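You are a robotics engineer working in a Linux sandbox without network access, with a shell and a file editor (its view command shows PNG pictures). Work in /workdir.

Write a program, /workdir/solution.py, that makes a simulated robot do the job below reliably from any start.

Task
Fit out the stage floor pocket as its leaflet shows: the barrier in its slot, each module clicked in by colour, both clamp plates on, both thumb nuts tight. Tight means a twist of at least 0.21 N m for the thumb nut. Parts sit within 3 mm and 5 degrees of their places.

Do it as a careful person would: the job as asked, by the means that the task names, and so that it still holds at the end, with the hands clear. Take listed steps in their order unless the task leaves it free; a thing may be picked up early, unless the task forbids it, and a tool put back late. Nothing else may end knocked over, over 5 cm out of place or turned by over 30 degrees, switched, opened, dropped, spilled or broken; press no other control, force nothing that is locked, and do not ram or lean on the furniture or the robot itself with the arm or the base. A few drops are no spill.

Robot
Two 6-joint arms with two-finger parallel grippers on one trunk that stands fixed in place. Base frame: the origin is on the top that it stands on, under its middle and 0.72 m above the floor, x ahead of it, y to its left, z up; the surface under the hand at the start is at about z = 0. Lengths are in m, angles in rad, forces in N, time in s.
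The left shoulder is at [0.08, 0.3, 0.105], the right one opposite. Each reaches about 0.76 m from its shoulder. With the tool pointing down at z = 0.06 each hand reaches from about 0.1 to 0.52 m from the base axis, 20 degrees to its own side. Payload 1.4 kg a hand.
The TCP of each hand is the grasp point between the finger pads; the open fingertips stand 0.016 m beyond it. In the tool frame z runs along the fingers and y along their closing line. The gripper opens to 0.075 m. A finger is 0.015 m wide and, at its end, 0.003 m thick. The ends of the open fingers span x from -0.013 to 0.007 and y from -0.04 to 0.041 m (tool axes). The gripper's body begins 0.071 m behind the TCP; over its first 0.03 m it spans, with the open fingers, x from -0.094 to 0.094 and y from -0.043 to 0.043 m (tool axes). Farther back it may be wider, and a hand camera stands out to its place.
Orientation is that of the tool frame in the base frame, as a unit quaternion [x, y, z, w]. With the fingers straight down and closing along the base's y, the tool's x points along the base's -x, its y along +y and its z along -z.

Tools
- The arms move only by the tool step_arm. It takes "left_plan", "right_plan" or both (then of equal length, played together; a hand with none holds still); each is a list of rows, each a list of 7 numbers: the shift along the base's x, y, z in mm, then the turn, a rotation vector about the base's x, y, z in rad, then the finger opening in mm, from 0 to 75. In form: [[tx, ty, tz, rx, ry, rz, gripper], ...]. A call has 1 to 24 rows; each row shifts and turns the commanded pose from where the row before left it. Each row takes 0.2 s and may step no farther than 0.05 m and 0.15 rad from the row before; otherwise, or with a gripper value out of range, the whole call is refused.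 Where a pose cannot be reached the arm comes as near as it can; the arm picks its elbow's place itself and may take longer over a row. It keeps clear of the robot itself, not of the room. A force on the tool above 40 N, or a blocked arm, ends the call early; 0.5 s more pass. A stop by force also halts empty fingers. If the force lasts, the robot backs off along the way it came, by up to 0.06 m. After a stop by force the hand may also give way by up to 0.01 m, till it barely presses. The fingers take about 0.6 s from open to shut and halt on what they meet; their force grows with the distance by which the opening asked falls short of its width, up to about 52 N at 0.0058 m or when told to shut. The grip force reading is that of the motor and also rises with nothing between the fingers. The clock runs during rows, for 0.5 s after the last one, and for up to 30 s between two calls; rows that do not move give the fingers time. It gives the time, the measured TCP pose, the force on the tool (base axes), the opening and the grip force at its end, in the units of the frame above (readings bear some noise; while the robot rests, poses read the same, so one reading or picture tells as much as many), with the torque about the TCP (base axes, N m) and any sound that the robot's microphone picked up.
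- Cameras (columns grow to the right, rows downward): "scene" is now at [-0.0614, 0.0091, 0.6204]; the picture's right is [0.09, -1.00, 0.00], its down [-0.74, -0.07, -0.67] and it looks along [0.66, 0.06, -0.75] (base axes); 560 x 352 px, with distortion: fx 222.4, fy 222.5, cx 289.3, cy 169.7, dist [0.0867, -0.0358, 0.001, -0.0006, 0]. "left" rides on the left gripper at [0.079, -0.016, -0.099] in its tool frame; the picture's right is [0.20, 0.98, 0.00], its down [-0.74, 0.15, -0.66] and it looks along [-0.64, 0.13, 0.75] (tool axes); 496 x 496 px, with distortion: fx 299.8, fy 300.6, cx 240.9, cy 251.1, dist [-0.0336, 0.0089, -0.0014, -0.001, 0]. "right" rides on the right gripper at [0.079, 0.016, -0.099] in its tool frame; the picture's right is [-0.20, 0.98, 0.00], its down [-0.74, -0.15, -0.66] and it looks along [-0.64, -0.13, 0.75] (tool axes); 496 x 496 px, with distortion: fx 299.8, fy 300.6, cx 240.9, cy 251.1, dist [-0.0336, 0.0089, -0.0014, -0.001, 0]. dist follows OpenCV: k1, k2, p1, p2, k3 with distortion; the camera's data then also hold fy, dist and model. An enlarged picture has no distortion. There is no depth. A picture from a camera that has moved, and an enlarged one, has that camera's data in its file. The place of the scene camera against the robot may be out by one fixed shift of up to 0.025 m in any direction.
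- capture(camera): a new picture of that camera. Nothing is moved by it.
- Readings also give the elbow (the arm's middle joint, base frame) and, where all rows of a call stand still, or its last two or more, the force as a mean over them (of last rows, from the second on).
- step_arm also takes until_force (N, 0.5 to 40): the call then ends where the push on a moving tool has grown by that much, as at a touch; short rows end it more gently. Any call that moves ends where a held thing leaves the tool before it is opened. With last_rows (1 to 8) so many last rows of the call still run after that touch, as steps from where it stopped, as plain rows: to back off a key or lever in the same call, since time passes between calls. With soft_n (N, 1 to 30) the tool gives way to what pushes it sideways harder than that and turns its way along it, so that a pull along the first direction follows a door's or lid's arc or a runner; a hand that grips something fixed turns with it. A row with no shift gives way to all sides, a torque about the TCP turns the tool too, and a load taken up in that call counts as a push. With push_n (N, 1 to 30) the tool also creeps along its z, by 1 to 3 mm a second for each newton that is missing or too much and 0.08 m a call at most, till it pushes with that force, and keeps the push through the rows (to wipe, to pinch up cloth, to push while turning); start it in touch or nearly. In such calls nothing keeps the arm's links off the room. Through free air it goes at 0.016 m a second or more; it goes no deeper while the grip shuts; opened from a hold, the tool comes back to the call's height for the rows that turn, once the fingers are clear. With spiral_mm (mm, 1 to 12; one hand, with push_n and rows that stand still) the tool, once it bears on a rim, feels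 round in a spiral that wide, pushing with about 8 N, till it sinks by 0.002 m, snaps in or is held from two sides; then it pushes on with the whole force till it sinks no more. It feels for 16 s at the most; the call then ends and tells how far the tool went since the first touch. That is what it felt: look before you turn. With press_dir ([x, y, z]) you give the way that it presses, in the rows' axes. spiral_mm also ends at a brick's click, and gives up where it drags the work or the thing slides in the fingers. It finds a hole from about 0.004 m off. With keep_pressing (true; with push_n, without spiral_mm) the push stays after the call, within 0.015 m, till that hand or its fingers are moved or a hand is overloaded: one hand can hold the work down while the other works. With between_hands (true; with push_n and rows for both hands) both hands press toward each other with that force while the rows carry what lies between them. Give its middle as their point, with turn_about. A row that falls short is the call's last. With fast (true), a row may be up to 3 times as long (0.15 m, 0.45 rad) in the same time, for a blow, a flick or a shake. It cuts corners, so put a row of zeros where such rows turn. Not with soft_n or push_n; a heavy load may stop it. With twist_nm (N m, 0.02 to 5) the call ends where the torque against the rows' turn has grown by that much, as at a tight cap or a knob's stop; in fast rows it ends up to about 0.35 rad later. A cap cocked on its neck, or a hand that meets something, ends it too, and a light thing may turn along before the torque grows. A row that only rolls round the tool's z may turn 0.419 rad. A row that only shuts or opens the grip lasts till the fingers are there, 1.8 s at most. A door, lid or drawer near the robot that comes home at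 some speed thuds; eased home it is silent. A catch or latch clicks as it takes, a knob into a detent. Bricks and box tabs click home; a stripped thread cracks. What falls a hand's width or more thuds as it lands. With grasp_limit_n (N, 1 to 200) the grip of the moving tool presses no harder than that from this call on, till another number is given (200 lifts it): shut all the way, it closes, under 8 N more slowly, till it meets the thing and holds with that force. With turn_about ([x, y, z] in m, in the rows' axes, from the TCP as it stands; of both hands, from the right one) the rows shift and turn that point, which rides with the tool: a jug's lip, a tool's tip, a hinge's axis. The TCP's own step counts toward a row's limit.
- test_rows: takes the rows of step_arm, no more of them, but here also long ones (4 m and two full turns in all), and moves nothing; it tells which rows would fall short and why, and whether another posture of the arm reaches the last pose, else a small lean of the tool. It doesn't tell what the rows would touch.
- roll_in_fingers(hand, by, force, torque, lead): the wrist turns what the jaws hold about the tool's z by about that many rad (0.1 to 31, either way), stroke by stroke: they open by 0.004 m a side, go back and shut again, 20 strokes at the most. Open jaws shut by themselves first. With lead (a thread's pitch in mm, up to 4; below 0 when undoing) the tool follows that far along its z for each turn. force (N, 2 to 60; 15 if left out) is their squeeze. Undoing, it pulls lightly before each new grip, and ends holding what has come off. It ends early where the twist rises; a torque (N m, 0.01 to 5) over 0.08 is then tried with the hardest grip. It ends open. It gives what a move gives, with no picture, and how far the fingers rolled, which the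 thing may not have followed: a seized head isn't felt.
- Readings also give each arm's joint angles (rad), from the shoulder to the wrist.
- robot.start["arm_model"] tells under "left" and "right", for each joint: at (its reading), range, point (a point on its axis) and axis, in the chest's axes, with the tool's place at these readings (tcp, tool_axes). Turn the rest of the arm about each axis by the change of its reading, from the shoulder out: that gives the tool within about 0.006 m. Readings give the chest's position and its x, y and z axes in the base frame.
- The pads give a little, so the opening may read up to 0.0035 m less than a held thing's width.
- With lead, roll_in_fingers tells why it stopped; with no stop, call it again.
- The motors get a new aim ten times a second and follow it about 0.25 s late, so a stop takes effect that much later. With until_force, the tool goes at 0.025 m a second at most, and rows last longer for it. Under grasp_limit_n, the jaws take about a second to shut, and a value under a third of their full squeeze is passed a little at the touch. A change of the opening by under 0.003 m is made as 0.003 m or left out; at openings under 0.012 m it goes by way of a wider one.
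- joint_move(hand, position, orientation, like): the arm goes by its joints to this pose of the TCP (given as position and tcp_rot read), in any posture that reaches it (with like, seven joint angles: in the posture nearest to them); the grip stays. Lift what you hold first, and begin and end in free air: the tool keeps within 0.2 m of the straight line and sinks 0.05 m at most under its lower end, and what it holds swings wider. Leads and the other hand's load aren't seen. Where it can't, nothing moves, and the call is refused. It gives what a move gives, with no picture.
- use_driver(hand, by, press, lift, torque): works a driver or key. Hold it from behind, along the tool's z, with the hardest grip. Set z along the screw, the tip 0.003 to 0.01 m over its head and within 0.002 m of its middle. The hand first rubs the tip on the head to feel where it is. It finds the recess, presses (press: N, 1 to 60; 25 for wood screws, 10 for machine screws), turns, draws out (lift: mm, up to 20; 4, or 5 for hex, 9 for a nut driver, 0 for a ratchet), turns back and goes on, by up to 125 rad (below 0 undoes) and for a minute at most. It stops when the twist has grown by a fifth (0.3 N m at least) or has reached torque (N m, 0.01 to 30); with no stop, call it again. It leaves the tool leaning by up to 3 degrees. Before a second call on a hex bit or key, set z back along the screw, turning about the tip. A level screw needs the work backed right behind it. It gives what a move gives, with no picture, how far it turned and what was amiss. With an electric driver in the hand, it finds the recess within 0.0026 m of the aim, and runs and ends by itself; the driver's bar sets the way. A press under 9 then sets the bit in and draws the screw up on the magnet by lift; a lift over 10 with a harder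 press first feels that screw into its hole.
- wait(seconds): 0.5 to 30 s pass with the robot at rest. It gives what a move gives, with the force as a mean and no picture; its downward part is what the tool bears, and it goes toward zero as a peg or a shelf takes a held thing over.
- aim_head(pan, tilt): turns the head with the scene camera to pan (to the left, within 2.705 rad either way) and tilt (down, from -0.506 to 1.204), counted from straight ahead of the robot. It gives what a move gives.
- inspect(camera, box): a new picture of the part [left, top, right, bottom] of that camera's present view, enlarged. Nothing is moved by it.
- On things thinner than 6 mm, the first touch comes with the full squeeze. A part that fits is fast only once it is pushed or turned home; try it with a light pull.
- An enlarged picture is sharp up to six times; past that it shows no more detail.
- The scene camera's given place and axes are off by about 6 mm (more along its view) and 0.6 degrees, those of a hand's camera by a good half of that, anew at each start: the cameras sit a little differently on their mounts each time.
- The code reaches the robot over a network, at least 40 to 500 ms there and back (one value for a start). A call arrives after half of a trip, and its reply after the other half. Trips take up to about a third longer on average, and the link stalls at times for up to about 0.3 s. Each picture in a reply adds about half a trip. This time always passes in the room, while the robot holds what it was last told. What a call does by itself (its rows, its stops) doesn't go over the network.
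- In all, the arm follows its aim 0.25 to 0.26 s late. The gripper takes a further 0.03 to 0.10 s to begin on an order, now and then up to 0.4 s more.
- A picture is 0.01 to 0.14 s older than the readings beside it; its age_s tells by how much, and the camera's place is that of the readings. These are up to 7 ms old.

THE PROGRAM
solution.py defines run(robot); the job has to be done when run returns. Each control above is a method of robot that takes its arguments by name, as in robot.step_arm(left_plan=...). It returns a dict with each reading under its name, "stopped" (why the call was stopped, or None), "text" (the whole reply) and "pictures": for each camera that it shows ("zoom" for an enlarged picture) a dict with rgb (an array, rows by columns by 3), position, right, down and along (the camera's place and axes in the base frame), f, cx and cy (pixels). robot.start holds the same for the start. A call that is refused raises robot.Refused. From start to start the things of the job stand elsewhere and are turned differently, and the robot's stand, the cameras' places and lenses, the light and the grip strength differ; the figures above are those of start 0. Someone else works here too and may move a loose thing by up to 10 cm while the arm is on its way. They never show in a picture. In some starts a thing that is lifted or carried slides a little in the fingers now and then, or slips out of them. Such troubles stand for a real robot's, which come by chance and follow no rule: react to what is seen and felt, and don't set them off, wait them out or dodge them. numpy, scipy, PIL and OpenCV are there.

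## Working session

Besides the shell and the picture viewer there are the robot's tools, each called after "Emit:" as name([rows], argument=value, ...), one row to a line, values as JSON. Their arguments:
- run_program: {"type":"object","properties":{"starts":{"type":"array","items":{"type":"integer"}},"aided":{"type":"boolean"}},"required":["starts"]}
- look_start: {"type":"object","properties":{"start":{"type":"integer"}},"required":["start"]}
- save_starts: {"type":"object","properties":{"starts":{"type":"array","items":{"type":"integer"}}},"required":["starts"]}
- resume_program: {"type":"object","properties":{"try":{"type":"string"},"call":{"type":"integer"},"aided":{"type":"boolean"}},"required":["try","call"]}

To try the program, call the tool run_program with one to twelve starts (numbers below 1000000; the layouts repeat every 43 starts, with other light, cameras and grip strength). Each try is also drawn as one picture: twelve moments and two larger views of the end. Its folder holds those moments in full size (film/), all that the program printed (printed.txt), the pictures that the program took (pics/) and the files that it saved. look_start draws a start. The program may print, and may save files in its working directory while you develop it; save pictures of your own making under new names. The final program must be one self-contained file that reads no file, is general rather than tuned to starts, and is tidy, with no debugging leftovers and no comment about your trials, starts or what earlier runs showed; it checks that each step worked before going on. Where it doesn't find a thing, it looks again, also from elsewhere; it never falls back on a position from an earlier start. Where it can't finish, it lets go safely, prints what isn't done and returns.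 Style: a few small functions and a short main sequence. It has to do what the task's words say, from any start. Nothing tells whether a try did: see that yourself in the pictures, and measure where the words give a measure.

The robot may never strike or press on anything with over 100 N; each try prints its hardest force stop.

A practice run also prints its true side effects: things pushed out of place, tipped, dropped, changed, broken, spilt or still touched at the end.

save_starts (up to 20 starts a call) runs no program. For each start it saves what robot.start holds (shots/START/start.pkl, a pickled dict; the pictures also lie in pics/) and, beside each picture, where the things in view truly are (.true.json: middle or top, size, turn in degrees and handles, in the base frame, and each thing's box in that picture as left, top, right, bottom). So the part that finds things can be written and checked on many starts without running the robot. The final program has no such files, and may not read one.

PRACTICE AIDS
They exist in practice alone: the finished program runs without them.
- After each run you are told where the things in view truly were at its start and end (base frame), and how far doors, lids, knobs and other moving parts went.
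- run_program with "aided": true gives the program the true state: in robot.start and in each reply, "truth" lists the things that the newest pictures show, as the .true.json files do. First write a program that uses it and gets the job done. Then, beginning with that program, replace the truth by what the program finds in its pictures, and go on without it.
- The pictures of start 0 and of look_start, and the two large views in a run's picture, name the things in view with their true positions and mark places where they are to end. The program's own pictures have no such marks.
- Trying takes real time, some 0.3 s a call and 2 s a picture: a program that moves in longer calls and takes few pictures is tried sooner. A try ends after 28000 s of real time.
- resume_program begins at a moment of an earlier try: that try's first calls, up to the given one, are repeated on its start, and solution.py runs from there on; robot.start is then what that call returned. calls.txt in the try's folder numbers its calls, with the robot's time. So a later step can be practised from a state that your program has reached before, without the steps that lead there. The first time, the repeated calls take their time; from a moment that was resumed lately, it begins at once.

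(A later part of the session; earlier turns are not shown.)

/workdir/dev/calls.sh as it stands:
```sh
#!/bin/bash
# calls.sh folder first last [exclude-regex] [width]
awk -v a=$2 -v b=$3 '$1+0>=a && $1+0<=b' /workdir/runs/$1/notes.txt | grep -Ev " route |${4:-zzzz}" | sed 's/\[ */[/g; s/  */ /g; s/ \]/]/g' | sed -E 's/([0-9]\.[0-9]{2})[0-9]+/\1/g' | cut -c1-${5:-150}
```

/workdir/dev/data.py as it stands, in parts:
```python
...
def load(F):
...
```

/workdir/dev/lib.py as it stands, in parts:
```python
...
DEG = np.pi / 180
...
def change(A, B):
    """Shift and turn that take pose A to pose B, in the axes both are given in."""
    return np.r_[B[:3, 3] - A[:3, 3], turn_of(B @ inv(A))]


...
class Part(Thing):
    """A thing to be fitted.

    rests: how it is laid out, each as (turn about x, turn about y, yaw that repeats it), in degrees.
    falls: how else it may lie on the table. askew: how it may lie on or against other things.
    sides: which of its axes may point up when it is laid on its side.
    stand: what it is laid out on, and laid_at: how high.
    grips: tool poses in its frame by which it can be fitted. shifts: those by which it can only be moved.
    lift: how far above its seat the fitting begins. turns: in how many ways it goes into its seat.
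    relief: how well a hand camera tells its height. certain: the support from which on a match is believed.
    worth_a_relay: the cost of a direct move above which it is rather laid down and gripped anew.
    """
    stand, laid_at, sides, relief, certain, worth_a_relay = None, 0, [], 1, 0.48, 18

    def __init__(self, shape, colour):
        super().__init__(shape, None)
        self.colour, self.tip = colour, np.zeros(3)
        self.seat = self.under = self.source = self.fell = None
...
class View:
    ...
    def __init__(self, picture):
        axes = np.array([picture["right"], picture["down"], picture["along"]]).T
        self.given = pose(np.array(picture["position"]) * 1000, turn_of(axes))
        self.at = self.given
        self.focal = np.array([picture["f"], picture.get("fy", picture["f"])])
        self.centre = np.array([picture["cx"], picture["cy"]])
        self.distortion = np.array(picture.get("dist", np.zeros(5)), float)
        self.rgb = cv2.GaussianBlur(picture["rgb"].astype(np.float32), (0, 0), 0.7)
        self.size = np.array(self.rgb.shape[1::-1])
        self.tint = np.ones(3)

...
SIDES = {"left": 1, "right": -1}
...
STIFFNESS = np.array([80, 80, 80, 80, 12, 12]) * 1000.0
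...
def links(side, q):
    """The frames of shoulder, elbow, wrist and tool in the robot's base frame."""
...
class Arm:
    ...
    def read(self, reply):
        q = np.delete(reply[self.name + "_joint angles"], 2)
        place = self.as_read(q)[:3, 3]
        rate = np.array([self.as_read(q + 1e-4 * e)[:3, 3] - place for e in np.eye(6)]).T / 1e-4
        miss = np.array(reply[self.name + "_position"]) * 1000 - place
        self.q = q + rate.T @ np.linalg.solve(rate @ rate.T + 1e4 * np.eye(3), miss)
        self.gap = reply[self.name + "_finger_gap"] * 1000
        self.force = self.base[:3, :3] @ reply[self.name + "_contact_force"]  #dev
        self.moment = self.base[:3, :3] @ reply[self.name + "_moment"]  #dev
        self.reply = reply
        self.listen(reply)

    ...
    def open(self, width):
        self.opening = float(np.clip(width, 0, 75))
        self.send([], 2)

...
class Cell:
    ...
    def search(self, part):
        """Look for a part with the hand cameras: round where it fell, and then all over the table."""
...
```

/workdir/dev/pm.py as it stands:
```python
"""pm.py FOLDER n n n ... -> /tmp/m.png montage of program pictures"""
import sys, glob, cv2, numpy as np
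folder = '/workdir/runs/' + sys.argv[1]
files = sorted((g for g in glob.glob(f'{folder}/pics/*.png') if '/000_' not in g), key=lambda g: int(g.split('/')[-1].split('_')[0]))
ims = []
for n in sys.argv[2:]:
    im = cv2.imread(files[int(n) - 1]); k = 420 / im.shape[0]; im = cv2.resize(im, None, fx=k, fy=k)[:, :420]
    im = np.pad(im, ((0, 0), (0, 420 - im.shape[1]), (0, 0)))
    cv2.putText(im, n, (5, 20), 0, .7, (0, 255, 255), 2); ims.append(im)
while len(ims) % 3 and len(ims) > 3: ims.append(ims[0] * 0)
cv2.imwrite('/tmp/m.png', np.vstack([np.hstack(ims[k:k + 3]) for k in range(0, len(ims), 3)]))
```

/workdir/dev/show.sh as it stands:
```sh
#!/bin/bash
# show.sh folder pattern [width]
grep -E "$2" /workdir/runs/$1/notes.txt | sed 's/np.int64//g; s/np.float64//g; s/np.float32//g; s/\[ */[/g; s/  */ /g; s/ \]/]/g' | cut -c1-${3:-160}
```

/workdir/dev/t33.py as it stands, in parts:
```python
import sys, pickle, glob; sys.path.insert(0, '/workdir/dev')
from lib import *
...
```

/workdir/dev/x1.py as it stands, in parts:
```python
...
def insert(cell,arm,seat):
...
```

```bash
cd /workdir && python3 - <<'EOF'
import re,glob,numpy as np
for f in sorted(glob.glob('/workdir/runs/02[12]*/notes.txt')):
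    L=open(f).read().split('\n'); cur=None; out=[]
    for l in L:
        w=l.split()
        if len(w)>3 and w[3]=='stroke': cur=[w[4][0]+w[6]+'/'+w[7][:5],[]]; out.append(cur)
        if len(w)>3 and w[3]=='turn':
            v=[np.array(x.split(),float) for x in re.findall(r'\[([^\]]*)\]',l)]
            cur[1].append((np.hypot(*v[0][:2]),np.hypot(*v[1][:2]),np.hypot(*v[2][:2])))
    print(f.split('/')[-2][:11],' | '.join(f"{c[0]} n{len(c[1])} end{np.median([x[1] for x in c[1][:-2] or c[1]]):.1f} F0 {c[1][0][2]:.0f} Fmed {np.median([x[2] for x in c[1]]):.0f} Fmax {max(x[2] for x in c[1]):.0f}" for c in out if c[1])[:200])
EOF
dev/calls.sh 022_start46 850 875 "xx" 175; dev/show.sh 022_start46 "pocket left" 110 | awk '$1>590 && $1<860' | head -20
```

```text
021_start10 l25/-1.00 n14 end1.7 F0 4 Fmed 4 Fmax 5 | l25/-1.00 n14 end1.4 F0 4 Fmed 3 Fmax 6
021_start11 l17/-0.91 n20 end0.6 F0 9 Fmed 7 Fmax 9 | l25/-1.00 n14 end2.7 F0 5 Fmed 4 Fmax 7
021_start13 l25/-0.99 n14 end1.3 F0 9 Fmed 3 Fmax 9 | l25/-1.00 n14 end1.3 F0 3 Fmed 3 Fmax 7
021_start6 l25/-0.99 n14 end1.6 F0 1 Fmed 3 Fmax 9 | l25/-1.00 n14 end1.7 F0 4 Fmed 3 Fmax 6
021_start7 l25/-1.00 n14 end1.3 F0 5 Fmed 5 Fmax 6 | l25/-1.00 n14 end3.6 F0 3 Fmed 3 Fmax 5
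021_start8 l25/-0.99 n14 end2.3 F0 7 Fmed 2 Fmax 7 | l25/-1.00 n14 end1.9 F0 3 Fmed 3 Fmax 6
022_start14 l17/-0.85 n20 end2.3 F0 10 Fmed 6 Fmax 10 | r25/-1.00 n14 end1.0 F0 2 Fmed 4 Fmax 8
022_start15 r17/-0.96 n22 end4.5 F0 1 Fmed 10 Fmax 13 | l25/-1.00 n14 end2.7 F0 4 Fmed 5 Fmax 7
022_start16 l25/-0.99 n14 end0.9 F0 6 Fmed 4 Fmax 7
022_start17 l17/-0.91 n20 end1.6 F0 9 Fmed 7 Fmax 10 | r25/-0.99 n14 end2.5 F0 1 Fmed 4 Fmax 8
022_start18 l25/-0.99 n14 end1.6 F0 8 Fmed 6 Fmax 8 | l25/-1.00 n14 end2.4 F0 1 Fmed 4 Fmax 6
022_start19 r9/-0.96 n38 end1.2 F0 9 Fmed 9 Fmax 11 | r25/-0.99 n14 end1.1 F0 5 Fmed 5 Fmax 6
022_start43 l25/-0.99 n14 end2.2 F0 4 Fmed 6 Fmax 13 | l25/-1.00 n14 end1.9 F0 3 Fmed 4 Fmax 7
022_start44 l25/-1.00 n14 end0.7 F0 5 Fmed 4 Fmax 6 | l25/-1.00 n14 end0.6 F0 4 Fmed 4 Fmax 5
022_start46 l17/-0.96 n1 end7.3 F0 29 Fmed 29 Fmax 29 | l17/-0.96 n18 end21.6 F0 7 Fmed 8 Fmax 11
022_start52 r25/-1.00 n14 end1.4 F0 5 Fmed 2 Fmax 5
853 p238 1523s CHECKPOINT onstud
853 p238 1523s stroke left 13.72 17 -0.96
859 p239 1528s pocket left 0.81 903 [-2.56 1.43 0.13 -0.44 -0.07 0.07]
865 p239 1539s turn 0 114.45 False 29.60 [-0.6 0.6 1. 0.4] [2.7 6.8 -0.6] 0.03 [-17. -23. 1.]
875 p239 1556s TROUBLE the purple nut is not in its seat
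599 p141 919s pocket left 0.84848875 800 [-0.68 -2.51 -1.99 0.07 0.38 0.01]
602 p142 942s pocket left 0.8532815 1171 [0.14 -1.34 -3.11 -0.44 0.5 -0.13]
606 p143 969s pocket left 0.8343668 920 [-0.67 0.67 -0.63 0.01 0.05 0.26]
609 p144 992s pocket left 0.7851032 533 [0.08 -1.48 -0.97 0.18 0.01 -0.11]
643 p150 1081s pocket left 0.8216271 1175 [-0.34 -0.47 -1.4 0.48 0.38 0.37]
722 p190 1228s pocket left 0.852459 843 [-1.06 -0.61 -0.89 -0.06 0.18 -0.06]
725 p191 1246s pocket left 0.8087219 1008 [0.07 -0.53 -0.81 -0.42 0.19 -0.2]
729 p192 1267s pocket left 0.8541664 932 [-0.09 0.92 0.05 -0.43 0.42 0.17]
732 p193 1292s pocket left 0.80123466 753 [-0.3 -2.01 0.22 0.12 0.08 -0.09]
766 p199 1383s pocket left 0.82660156 1226 [0.09 -0.72 -0.52 0.42 0.43 0.37]
808 p223 1459s pocket left 0.75810677 441 [1.64 1.43 0.59 -0.04 -0.22 0.48]
810 p224 1462s pocket left 0.727796 255 [0.64 0.65 2.07 0.33 0.05 -0.21]
817 p226 1473s pocket left 0.8007343 908 [0.09 1.35 0.06 -0.38 0.06 -0.18]
819 p227 1475s pocket left 0.775065 914 [-1.33 0.74 -1.74 -0.27 0.03 0.14]
821 p228 1478s pocket left 0.7908157 880 [-0.54 -0.1 0.71 0.08 0.05 0.19]
824 p229 1482s pocket left 0.758798 797 [-0.2 0.52 1.17 0.08 -0.07 -0.05]
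827 p230 1487s pocket left 0.7371343 804 [0.19 0.16 0.08 -0.16 -0.26 -0.2]
830 p231 1490s pocket left 0.75402176 798 [0.48 -0.19 -1.19 0.14 0.24 0.14]
832 p232 1493s pocket left 0.8115565 896 [1.05 -1.13 -0.1 -0.07 0.05 -0.11]
835 p233 1498s pocket left 0.7368172 818 [-0.07 -0.05 1.17 0.13 -0.08 -0.16]
```

```bash
cd /workdir && cat > dev/lg.py <<'EOF'
"""lg.py FOLDER first last : log entries with force, pose and true pocket/nut"""
import sys,pickle,re; sys.path.insert(0,'/workdir/dev')
from lib import *
L=pickle.load(open(f'/workdir/runs/{sys.argv[1]}/log.pkl','rb'))
for i in range(int(sys.argv[2]),int(sys.argv[3])):
    e=L[i]; T=e[-1] or []
    tr=' '.join(f"{t['name'][:9]}{np.round(np.array(t['centre'])*1000).astype(int)}{t['yaw']:.0f}" for t in T if re.search(sys.argv[4] if len(sys.argv)>4 else 'floor pocket$|nut',t['name']))
    if e[0]=='view': print(i,'view',e[2],tr); continue
    g=lambda k:re.search(e[1]+'_'+k+r': (.*)',e[7])[1]
    print(i,e[5],g('position'),g('contact_force'),g('finger_gap'),(e[4]/DEG).round(0),((e[3]-e[4])/DEG).round(1),re.sub(' +',' ',tr))
EOF
python3 dev/lg.py 022_start46 559 570 | cut -c1-260; python3 dev/pm.py 022_start46 238 239 240
```

```text
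559 17 [0.4133, -0.0068, 0.1281] [1.3, 0.1, 1.7] 0.0479 [ 41.  41.  47.  77. 100.  41.] [ 0.2  1.3  0.4 -1.2  1.2  0.6] thumb nut[426 0 84]121 thumb nut[ 191 -353 9]124 floor poc[380 0 43]-90
560 view 239 thumb nut[426   0  84]121 thumb nut[ 191 -353    9]124 floor poc[380   0  43]-90
561 5 [0.4147, -0.0086, 0.0905] [7.1, -5.6, 1.8] 0.0479 [ 41.  41.  56.  69. 100.  40.] [ 0.4 -2.   0.8 -1.3  1.  -0.8] thumb nut[426 0 84]121 thumb nut[ 191 -353 9]124 floor poc[380 0 43]-90
562 3 [0.4186, -0.0118, 0.0973] [-0.4, -0.6, -1.4] 0.0479 [ 41.  41.  55.  68. 100.  40.] [ 0.4 -1.5 -0.7 -0.7  1.  -0.7] thumb nut[426 0 84]121 thumb nut[ 191 -353 9]124 floor poc[380 0 43]-90
563 2 [0.4169, -0.012, 0.1002] [6.5, -4.5, 1.9] 0.0479 [ 41.  40.  55.  69. 100.  41.] [ 0.3 -1.   1.2  1.2  1.   0.4] thumb nut[426 0 84]121 thumb nut[ 191 -353 9]124 floor poc[380 0 43]-90
564 3 [0.4169, -0.0114, 0.0993] [-1.9, 2.6, -3.2] 0.0479 [ 41.  40.  56.  68. 100.  41.] [ 0.1  0.1 -0.3  0.2  0.1  0.1] thumb nut[426 0 84]121 thumb nut[ 191 -353 9]124 floor poc[380 0 43]-90
565 2 [0.4169, -0.0099, 0.0998] [4.2, -2.5, -0.1] 0.0296 [ 41.  40.  56.  69. 100.  41.] [ 0.1  0.1 -0.2 -0.1 -0.3  0.1] thumb nut[426 0 84]121 thumb nut[ 191 -353 9]124 floor poc[380 0 43]-90
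566 17 [0.4291, -0.008, 0.0974] [-22.7, 17.0, 1.2] 0.0296 [ 39.  48.  41.  83.  73. -74.] [ 0.1 -0.1  3.1  1.  -0.7 -6.5] thumb nut[432 -5 83]7 thumb nut[ 191 -353 9]124 floor poc[386 -4 43]-92
567 3 [0.4375, -0.0153, 0.0986] [-24.3, 18.6, -3.8] 0.0296 [ 39.  50.  38.  82.  73. -71.] [ 0.1 -1.6  2.9  0.9  0.3 -2.7] thumb nut[440 -13 83]10 thumb nut[ 191 -353 9]124 floor poc[395 -9 43]-95
568 2 [0.4446, -0.0213, 0.1083] [-12.7, 8.4, -7.8] 0.0483 [ 39.  50.  36.  82.  73. -73.] [ 0.1 -1.9  5.5  1.1  0.4 -1.5] thumb nut[441 -13 83]11 thumb nut[ 191 -353 9]124 floor poc[395 -9 43]-95
569 16 [0.4186, -0.0126, 0.1126] [-5.0, 5.1, -2.2] 0.0479 [41. 39. 55. 68. 99. 39.] [ 0.4  2.6 -0.7  1.7  1.5  2.5] thumb nut[441 -13 83]20 thumb nut[ 191 -353 9]124 floor poc[395 -9 43]-95
```

View /tmp/m.png

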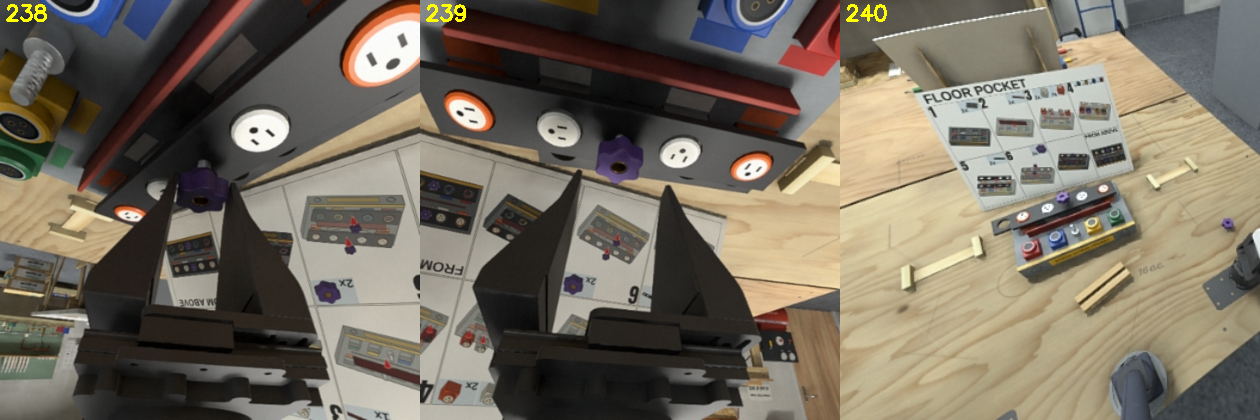

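```bash
cd /workdir && python3 - <<'EOF'
import pickle,glob,numpy as np,re
np.set_printoptions(precision=1,suppress=True,linewidth=170)
R=[]
for f in sorted(glob.glob('runs/02[012]*/log.pkl')):
    for i,e in enumerate(pickle.load(open(f,'rb'))):
        if e[0]=='call' and 'reach' not in e[7] and 'stopped in' not in e[7] and not e[6]:
            F=np.array(eval(re.search(e[1]+r'_contact_force: (.*)',e[7])[1]))
            R.append((f[5:16],i,np.degrees(e[3]),np.degrees(e[3]-e[4]),np.linalg.norm(F[:2]),e[5]))
A=np.array([r[2] for r in R]); D=np.array([r[3] for r in R]); F=np.array([r[4] for r in R])
for k,bins in((2,[30,38,40,41,42,43,44,45,46,48,50,55,60,70]),(3,[70,76,80,82,83,84,85,86,88])):
  print('joint',k)
  for a,b in zip(bins,bins[1:]):
    m=(A[:,k]>=a)&(A[:,k]<b)
    if m.any(): print(a,b,m.sum(),'mean',D[m].mean(0),'p95 elbow',np.percentile(D[m,2],[5,95,100]),'F95 %.0f'%np.percentile(F[m],95))
print([ (r[0],r[1],r[2].round(),r[3].round(1)) for r in R if r[3][2]>3 and r[2][2]<50][:8])
EOF
```

```text
joint 2
38 40 90 mean [ 4.7  1.9 -2.   0.2  0.1  0.1] p95 elbow [-14.8   1.7  10.4] F95 10
40 41 34 mean [ 9.6  3.4 -2.7 -0.5 -0.5 -0.5] p95 elbow [-17.8   3.9  10.1] F95 11
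41 42 39 mean [ 4.2  1.1 -0.6 -0.7  0.1  1.4] p95 elbow [-7.3  4.   5.5] F95 11
42 43 81 mean [ 2.1  2.  -2.3  0.9 -0.3  0.9] p95 elbow [-6.   0.6  4.8] F95 13
43 44 38 mean [ 5.4  1.9 -2.   0.1 -0.3  0.5] p95 elbow [-15.5   2.4   6.1] F95 9
44 45 124 mean [ 3.6  1.6 -1.1 -0.1 -0.2 -1.1] p95 elbow [-8.5  1.5  6.9] F95 10
45 46 89 mean [ 4.4  1.5 -0.6 -0.5 -0.3  0.5] p95 elbow [-5.6  3.2 13.5] F95 9
46 48 159 mean [ 2.6  1.1 -0.8 -0.2 -0.1  0.4] p95 elbow [-7.7  2.3  5.7] F95 10
48 50 157 mean [ 0.5  0.9 -0.7  0.3 -0.5 -0.2] p95 elbow [-4.3  2.1 17.9] F95 10
50 55 365 mean [ 3.6  1.3 -0.6 -0.4 -0.  -0.4] p95 elbow [-8.8  2.8 16. ] F95 9
55 60 352 mean [ 2.1  0.8 -0.3 -0.6 -0.2 -1.3] p95 elbow [-2.6  2.8 14.4] F95 9
60 70 1916 mean [ 0.9  0.4  0.1 -0.3 -0.  -0.8] p95 elbow [-1.8  2.7 13.8] F95 10
joint 3
70 76 2727 mean [ 1.2  0.2  0.5 -0.6 -0.1 -0.5] p95 elbow [-1.5  3.  24.5] F95 8
76 80 1478 mean [ 1.1  0.   0.4 -0.5 -0.1  0.1] p95 elbow [-1.7  3.8 35. ] F95 9
80 82 909 mean [-8.3 -0.6  1.3 -0.5  0.4  0.3] p95 elbow [-3.9 12.3 41.7] F95 10
82 83 833 mean [-14.   -1.2   0.7   2.2   0.9   0.8] p95 elbow [-10.9  12.7  37.8] F95 8
83 84 264 mean [ 1.4  0.3 -0.3  0.6 -0.1 -0.2] p95 elbow [-2.7  2.2  6.3] F95 11
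84 85 182 mean [ 5.7  1.  -0.8  0.3 -0.1  0.6] p95 elbow [-7.3  2.8 12.8] F95 11
85 86 245 mean [ 9.9  0.9 -0.8  1.  -0.2  1.2] p95 elbow [-9.1  4.1 19.6] F95 9
86 88 27 mean [12.9  0.5 -1.   1.4  0.1 -1. ] p95 elbow [-12.2   3.5   6.7] F95 9
[('020_start0/', 281, array([ 70.,  58.,  45.,  59.,  53., 105.]), array([ 0.3, -1.2,  5.5, -2.2,  2.2, -0.7])), ('020_start2/', 561, array([ 41.,  41.,  50.,  73., 102.,  40.]), array([ 2.5,  0.5,  3.5, -5.9,  3.8, 14.7])), ('020_start2/', 1308, array([ 21.,  49.,  43.,  76.,  91., -85.]), array([ 0.3, -1.4,  4.8, -4.6,  1. , -0.8])), ('021_start10', 557, array([-31.,  49.,  48.,  82.,  90.,  62.]), array([-0.1, -0.1,  5.1, -3.8,  0.3,  0.2])), ('021_start10', 583, array([ 17.,  49.,  46.,  84.,  88., 106.]), array([-0.5,  0. ,  3.1, -1.6, -0.8,  1.1])), ('021_start11', 123, array([ 38.,  45.,  49.,  81.,  81., -53.]), array([ 0.1,  0.1,  3.4, -3.1, -0.3, -0.8])), ('021_start6/', 689, array([-34.,  47.,  48.,  81.,  90., -51.]), array([ 0.2, -0.3,  3.7, -2.5, -0.3, -2.4])), ('021_start7/', 21, array([ 56.,  46.,  41.,  73.,  92., -63.]), array([  0.3,  -1.4,   7.4,  -4.1,   3. , -14.3]))]
```

```bash
cd /workdir && cat > dev/t34.py <<'EOF'
"""believed lead vs. the lead that the force reading implies"""
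import sys,pickle,re; sys.path.insert(0,'/workdir/dev')
from lib import *
L=pickle.load(open(f'/workdir/runs/{sys.argv[1]}/log.pkl','rb'))
for i in range(int(sys.argv[2]),int(sys.argv[3])):
    e=L[i]
    if e[0]=='view': continue
    side=SIDES[e[1]]; g=lambda k:np.array(eval(re.search(e[1]+'_'+k+r': (.*)',e[7])[1]))
    q=e[4]; J=np.array([change(links(side,q)[-1],links(side,q+1e-5*k)[-1]) for k in np.eye(6)])/1e-5
    tau=-J@np.r_[g('contact_force'),g('moment')*1000]
    print(i,e[5],(q/DEG).round(0),'believed',((e[3]-q)/DEG).round(1),'implied',(tau/STIFFNESS/DEG).round(1))
if len(sys.argv)>4: print(L[int(sys.argv[4])][7][:1500])
EOF
python3 dev/t34.py 022_start46 561 576 566 | cut -c1-200 | grep -v "^right_\|^chest\|^head"
```

```text
561 5 [ 41.  41.  56.  69. 100.  40.] believed [ 0.4 -2.   0.8 -1.3  1.  -0.8] implied [ 0.2  0.6  1.7  1.6 -0.1 -1.4]
562 3 [ 41.  41.  55.  68. 100.  40.] believed [ 0.4 -1.5 -0.7 -0.7  1.  -0.7] implied [-0.2 -0.5 -0.3 -0.   0.9 -0.3]
563 2 [ 41.  40.  55.  69. 100.  41.] believed [ 0.3 -1.   1.2  1.2  1.   0.4] implied [ 0.2  0.7  1.6  1.5 -0.4 -0.7]
564 3 [ 41.  40.  56.  68. 100.  41.] believed [ 0.1  0.1 -0.3  0.2  0.1  0.1] implied [ 0.2 -1.  -1.1 -0.6 -0.7  0.6]
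565 2 [ 41.  40.  56.  69. 100.  41.] believed [ 0.1  0.1 -0.2 -0.1 -0.3  0.1] implied [ 0.3 -0.1  0.6  0.8 -0.6 -0.4]
566 17 [ 39.  48.  41.  83.  73. -74.] believed [ 0.1 -0.1  3.1  1.  -0.7 -6.5] implied [-0.5  1.6 -2.2 -3.6  0.7 -3.3]
567 3 [ 39.  50.  38.  82.  73. -71.] believed [ 0.1 -1.6  2.9  0.9  0.3 -2.7] implied [-0.6 -0.4 -3.6 -4.4  1.1 -3.5]
568 2 [ 39.  50.  36.  82.  73. -73.] believed [ 0.1 -1.9  5.5  1.1  0.4 -1.5] implied [-0.6 -2.1 -2.8 -2.3  0.7 -2.2]
569 16 [41. 39. 55. 68. 99. 39.] believed [ 0.4  2.6 -0.7  1.7  1.5  2.5] implied [ 0.2 -0.6 -1.4 -1.2 -0.2  1.1]
570 3 [41. 40. 55. 69. 99. 42.] believed [ 0.2  1.1  1.2  1.   1.1 -0.9] implied [ 0.   0.7  0.5  0.2  0.1 -0.1]
571 2 [ 41.  40.  56.  69. 100.  41.] believed [-0.2  1.   1.1  1.   1.  -2. ] implied [-0.4  1.   1.   0.5  0.7 -0.4]
572 3 [41. 40. 56. 69. 99. 41.] believed [-0.1  0.1  0.   0.   0.1  0.1] implied [-0.3  0.7  1.2  1.   0.4 -0.9]
573 2 [42. 40. 56. 69. 98. 41.] believed [-0.9  0.1 -0.  -0.2  1.5  0.1] implied [-0.4  0.4 -0.1 -0.3  0.6  0. ]
574 3 [42. 40. 56. 69. 98. 41.] believed [-0.3 -0.  -0.  -0.   0.   0. ] implied [-0.   1.1  1.4  1.   0.3 -0.8]
575 2 [42. 40. 56. 69. 98. 41.] believed [-0.2  0.  -0.1  0.   0.2 -0.1] implied [ 0.1  0.  -0.  -0.1 -0.2 -0.1]
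time: 1539.4
left_position: [0.4291, -0.008, 0.0974]
left_tcp_rot: [0.828, 0.537, -0.12, 0.104]
left_contact_force: [-22.7, 17.0, 1.2]
left_moment: [-1.12, -1.5, 0.03]
left_finger_gap: 0.0296
left_finger_force: 57.1
left_joint angles: [0.679, 0.845, 0.0, 0.719, 1.452, 1.278, -1.293]
left_elbow: [0.2292, 0.1631, 0.2799]
left joints allow a turn about the tool's z of: [0.524, 0.0]
```

```bash
cd /workdir; ls; wc -l src/*.py
```

```text
build.py
dev
mont.py
notes.txt
pics
runs
shots
solution.py
src
start0
stats.py
  186 src/a_geometry.py
  218 src/b_parts.py
  265 src/c_vision.py
  256 src/d_arm.py
   63 src/e_way.py
  158 src/f_find.py
  235 src/g_cell.py
  148 src/g_plan.py
  178 src/h_hand.py
  218 src/i_fit.py
   73 src/j_main.py
 1998 total
```

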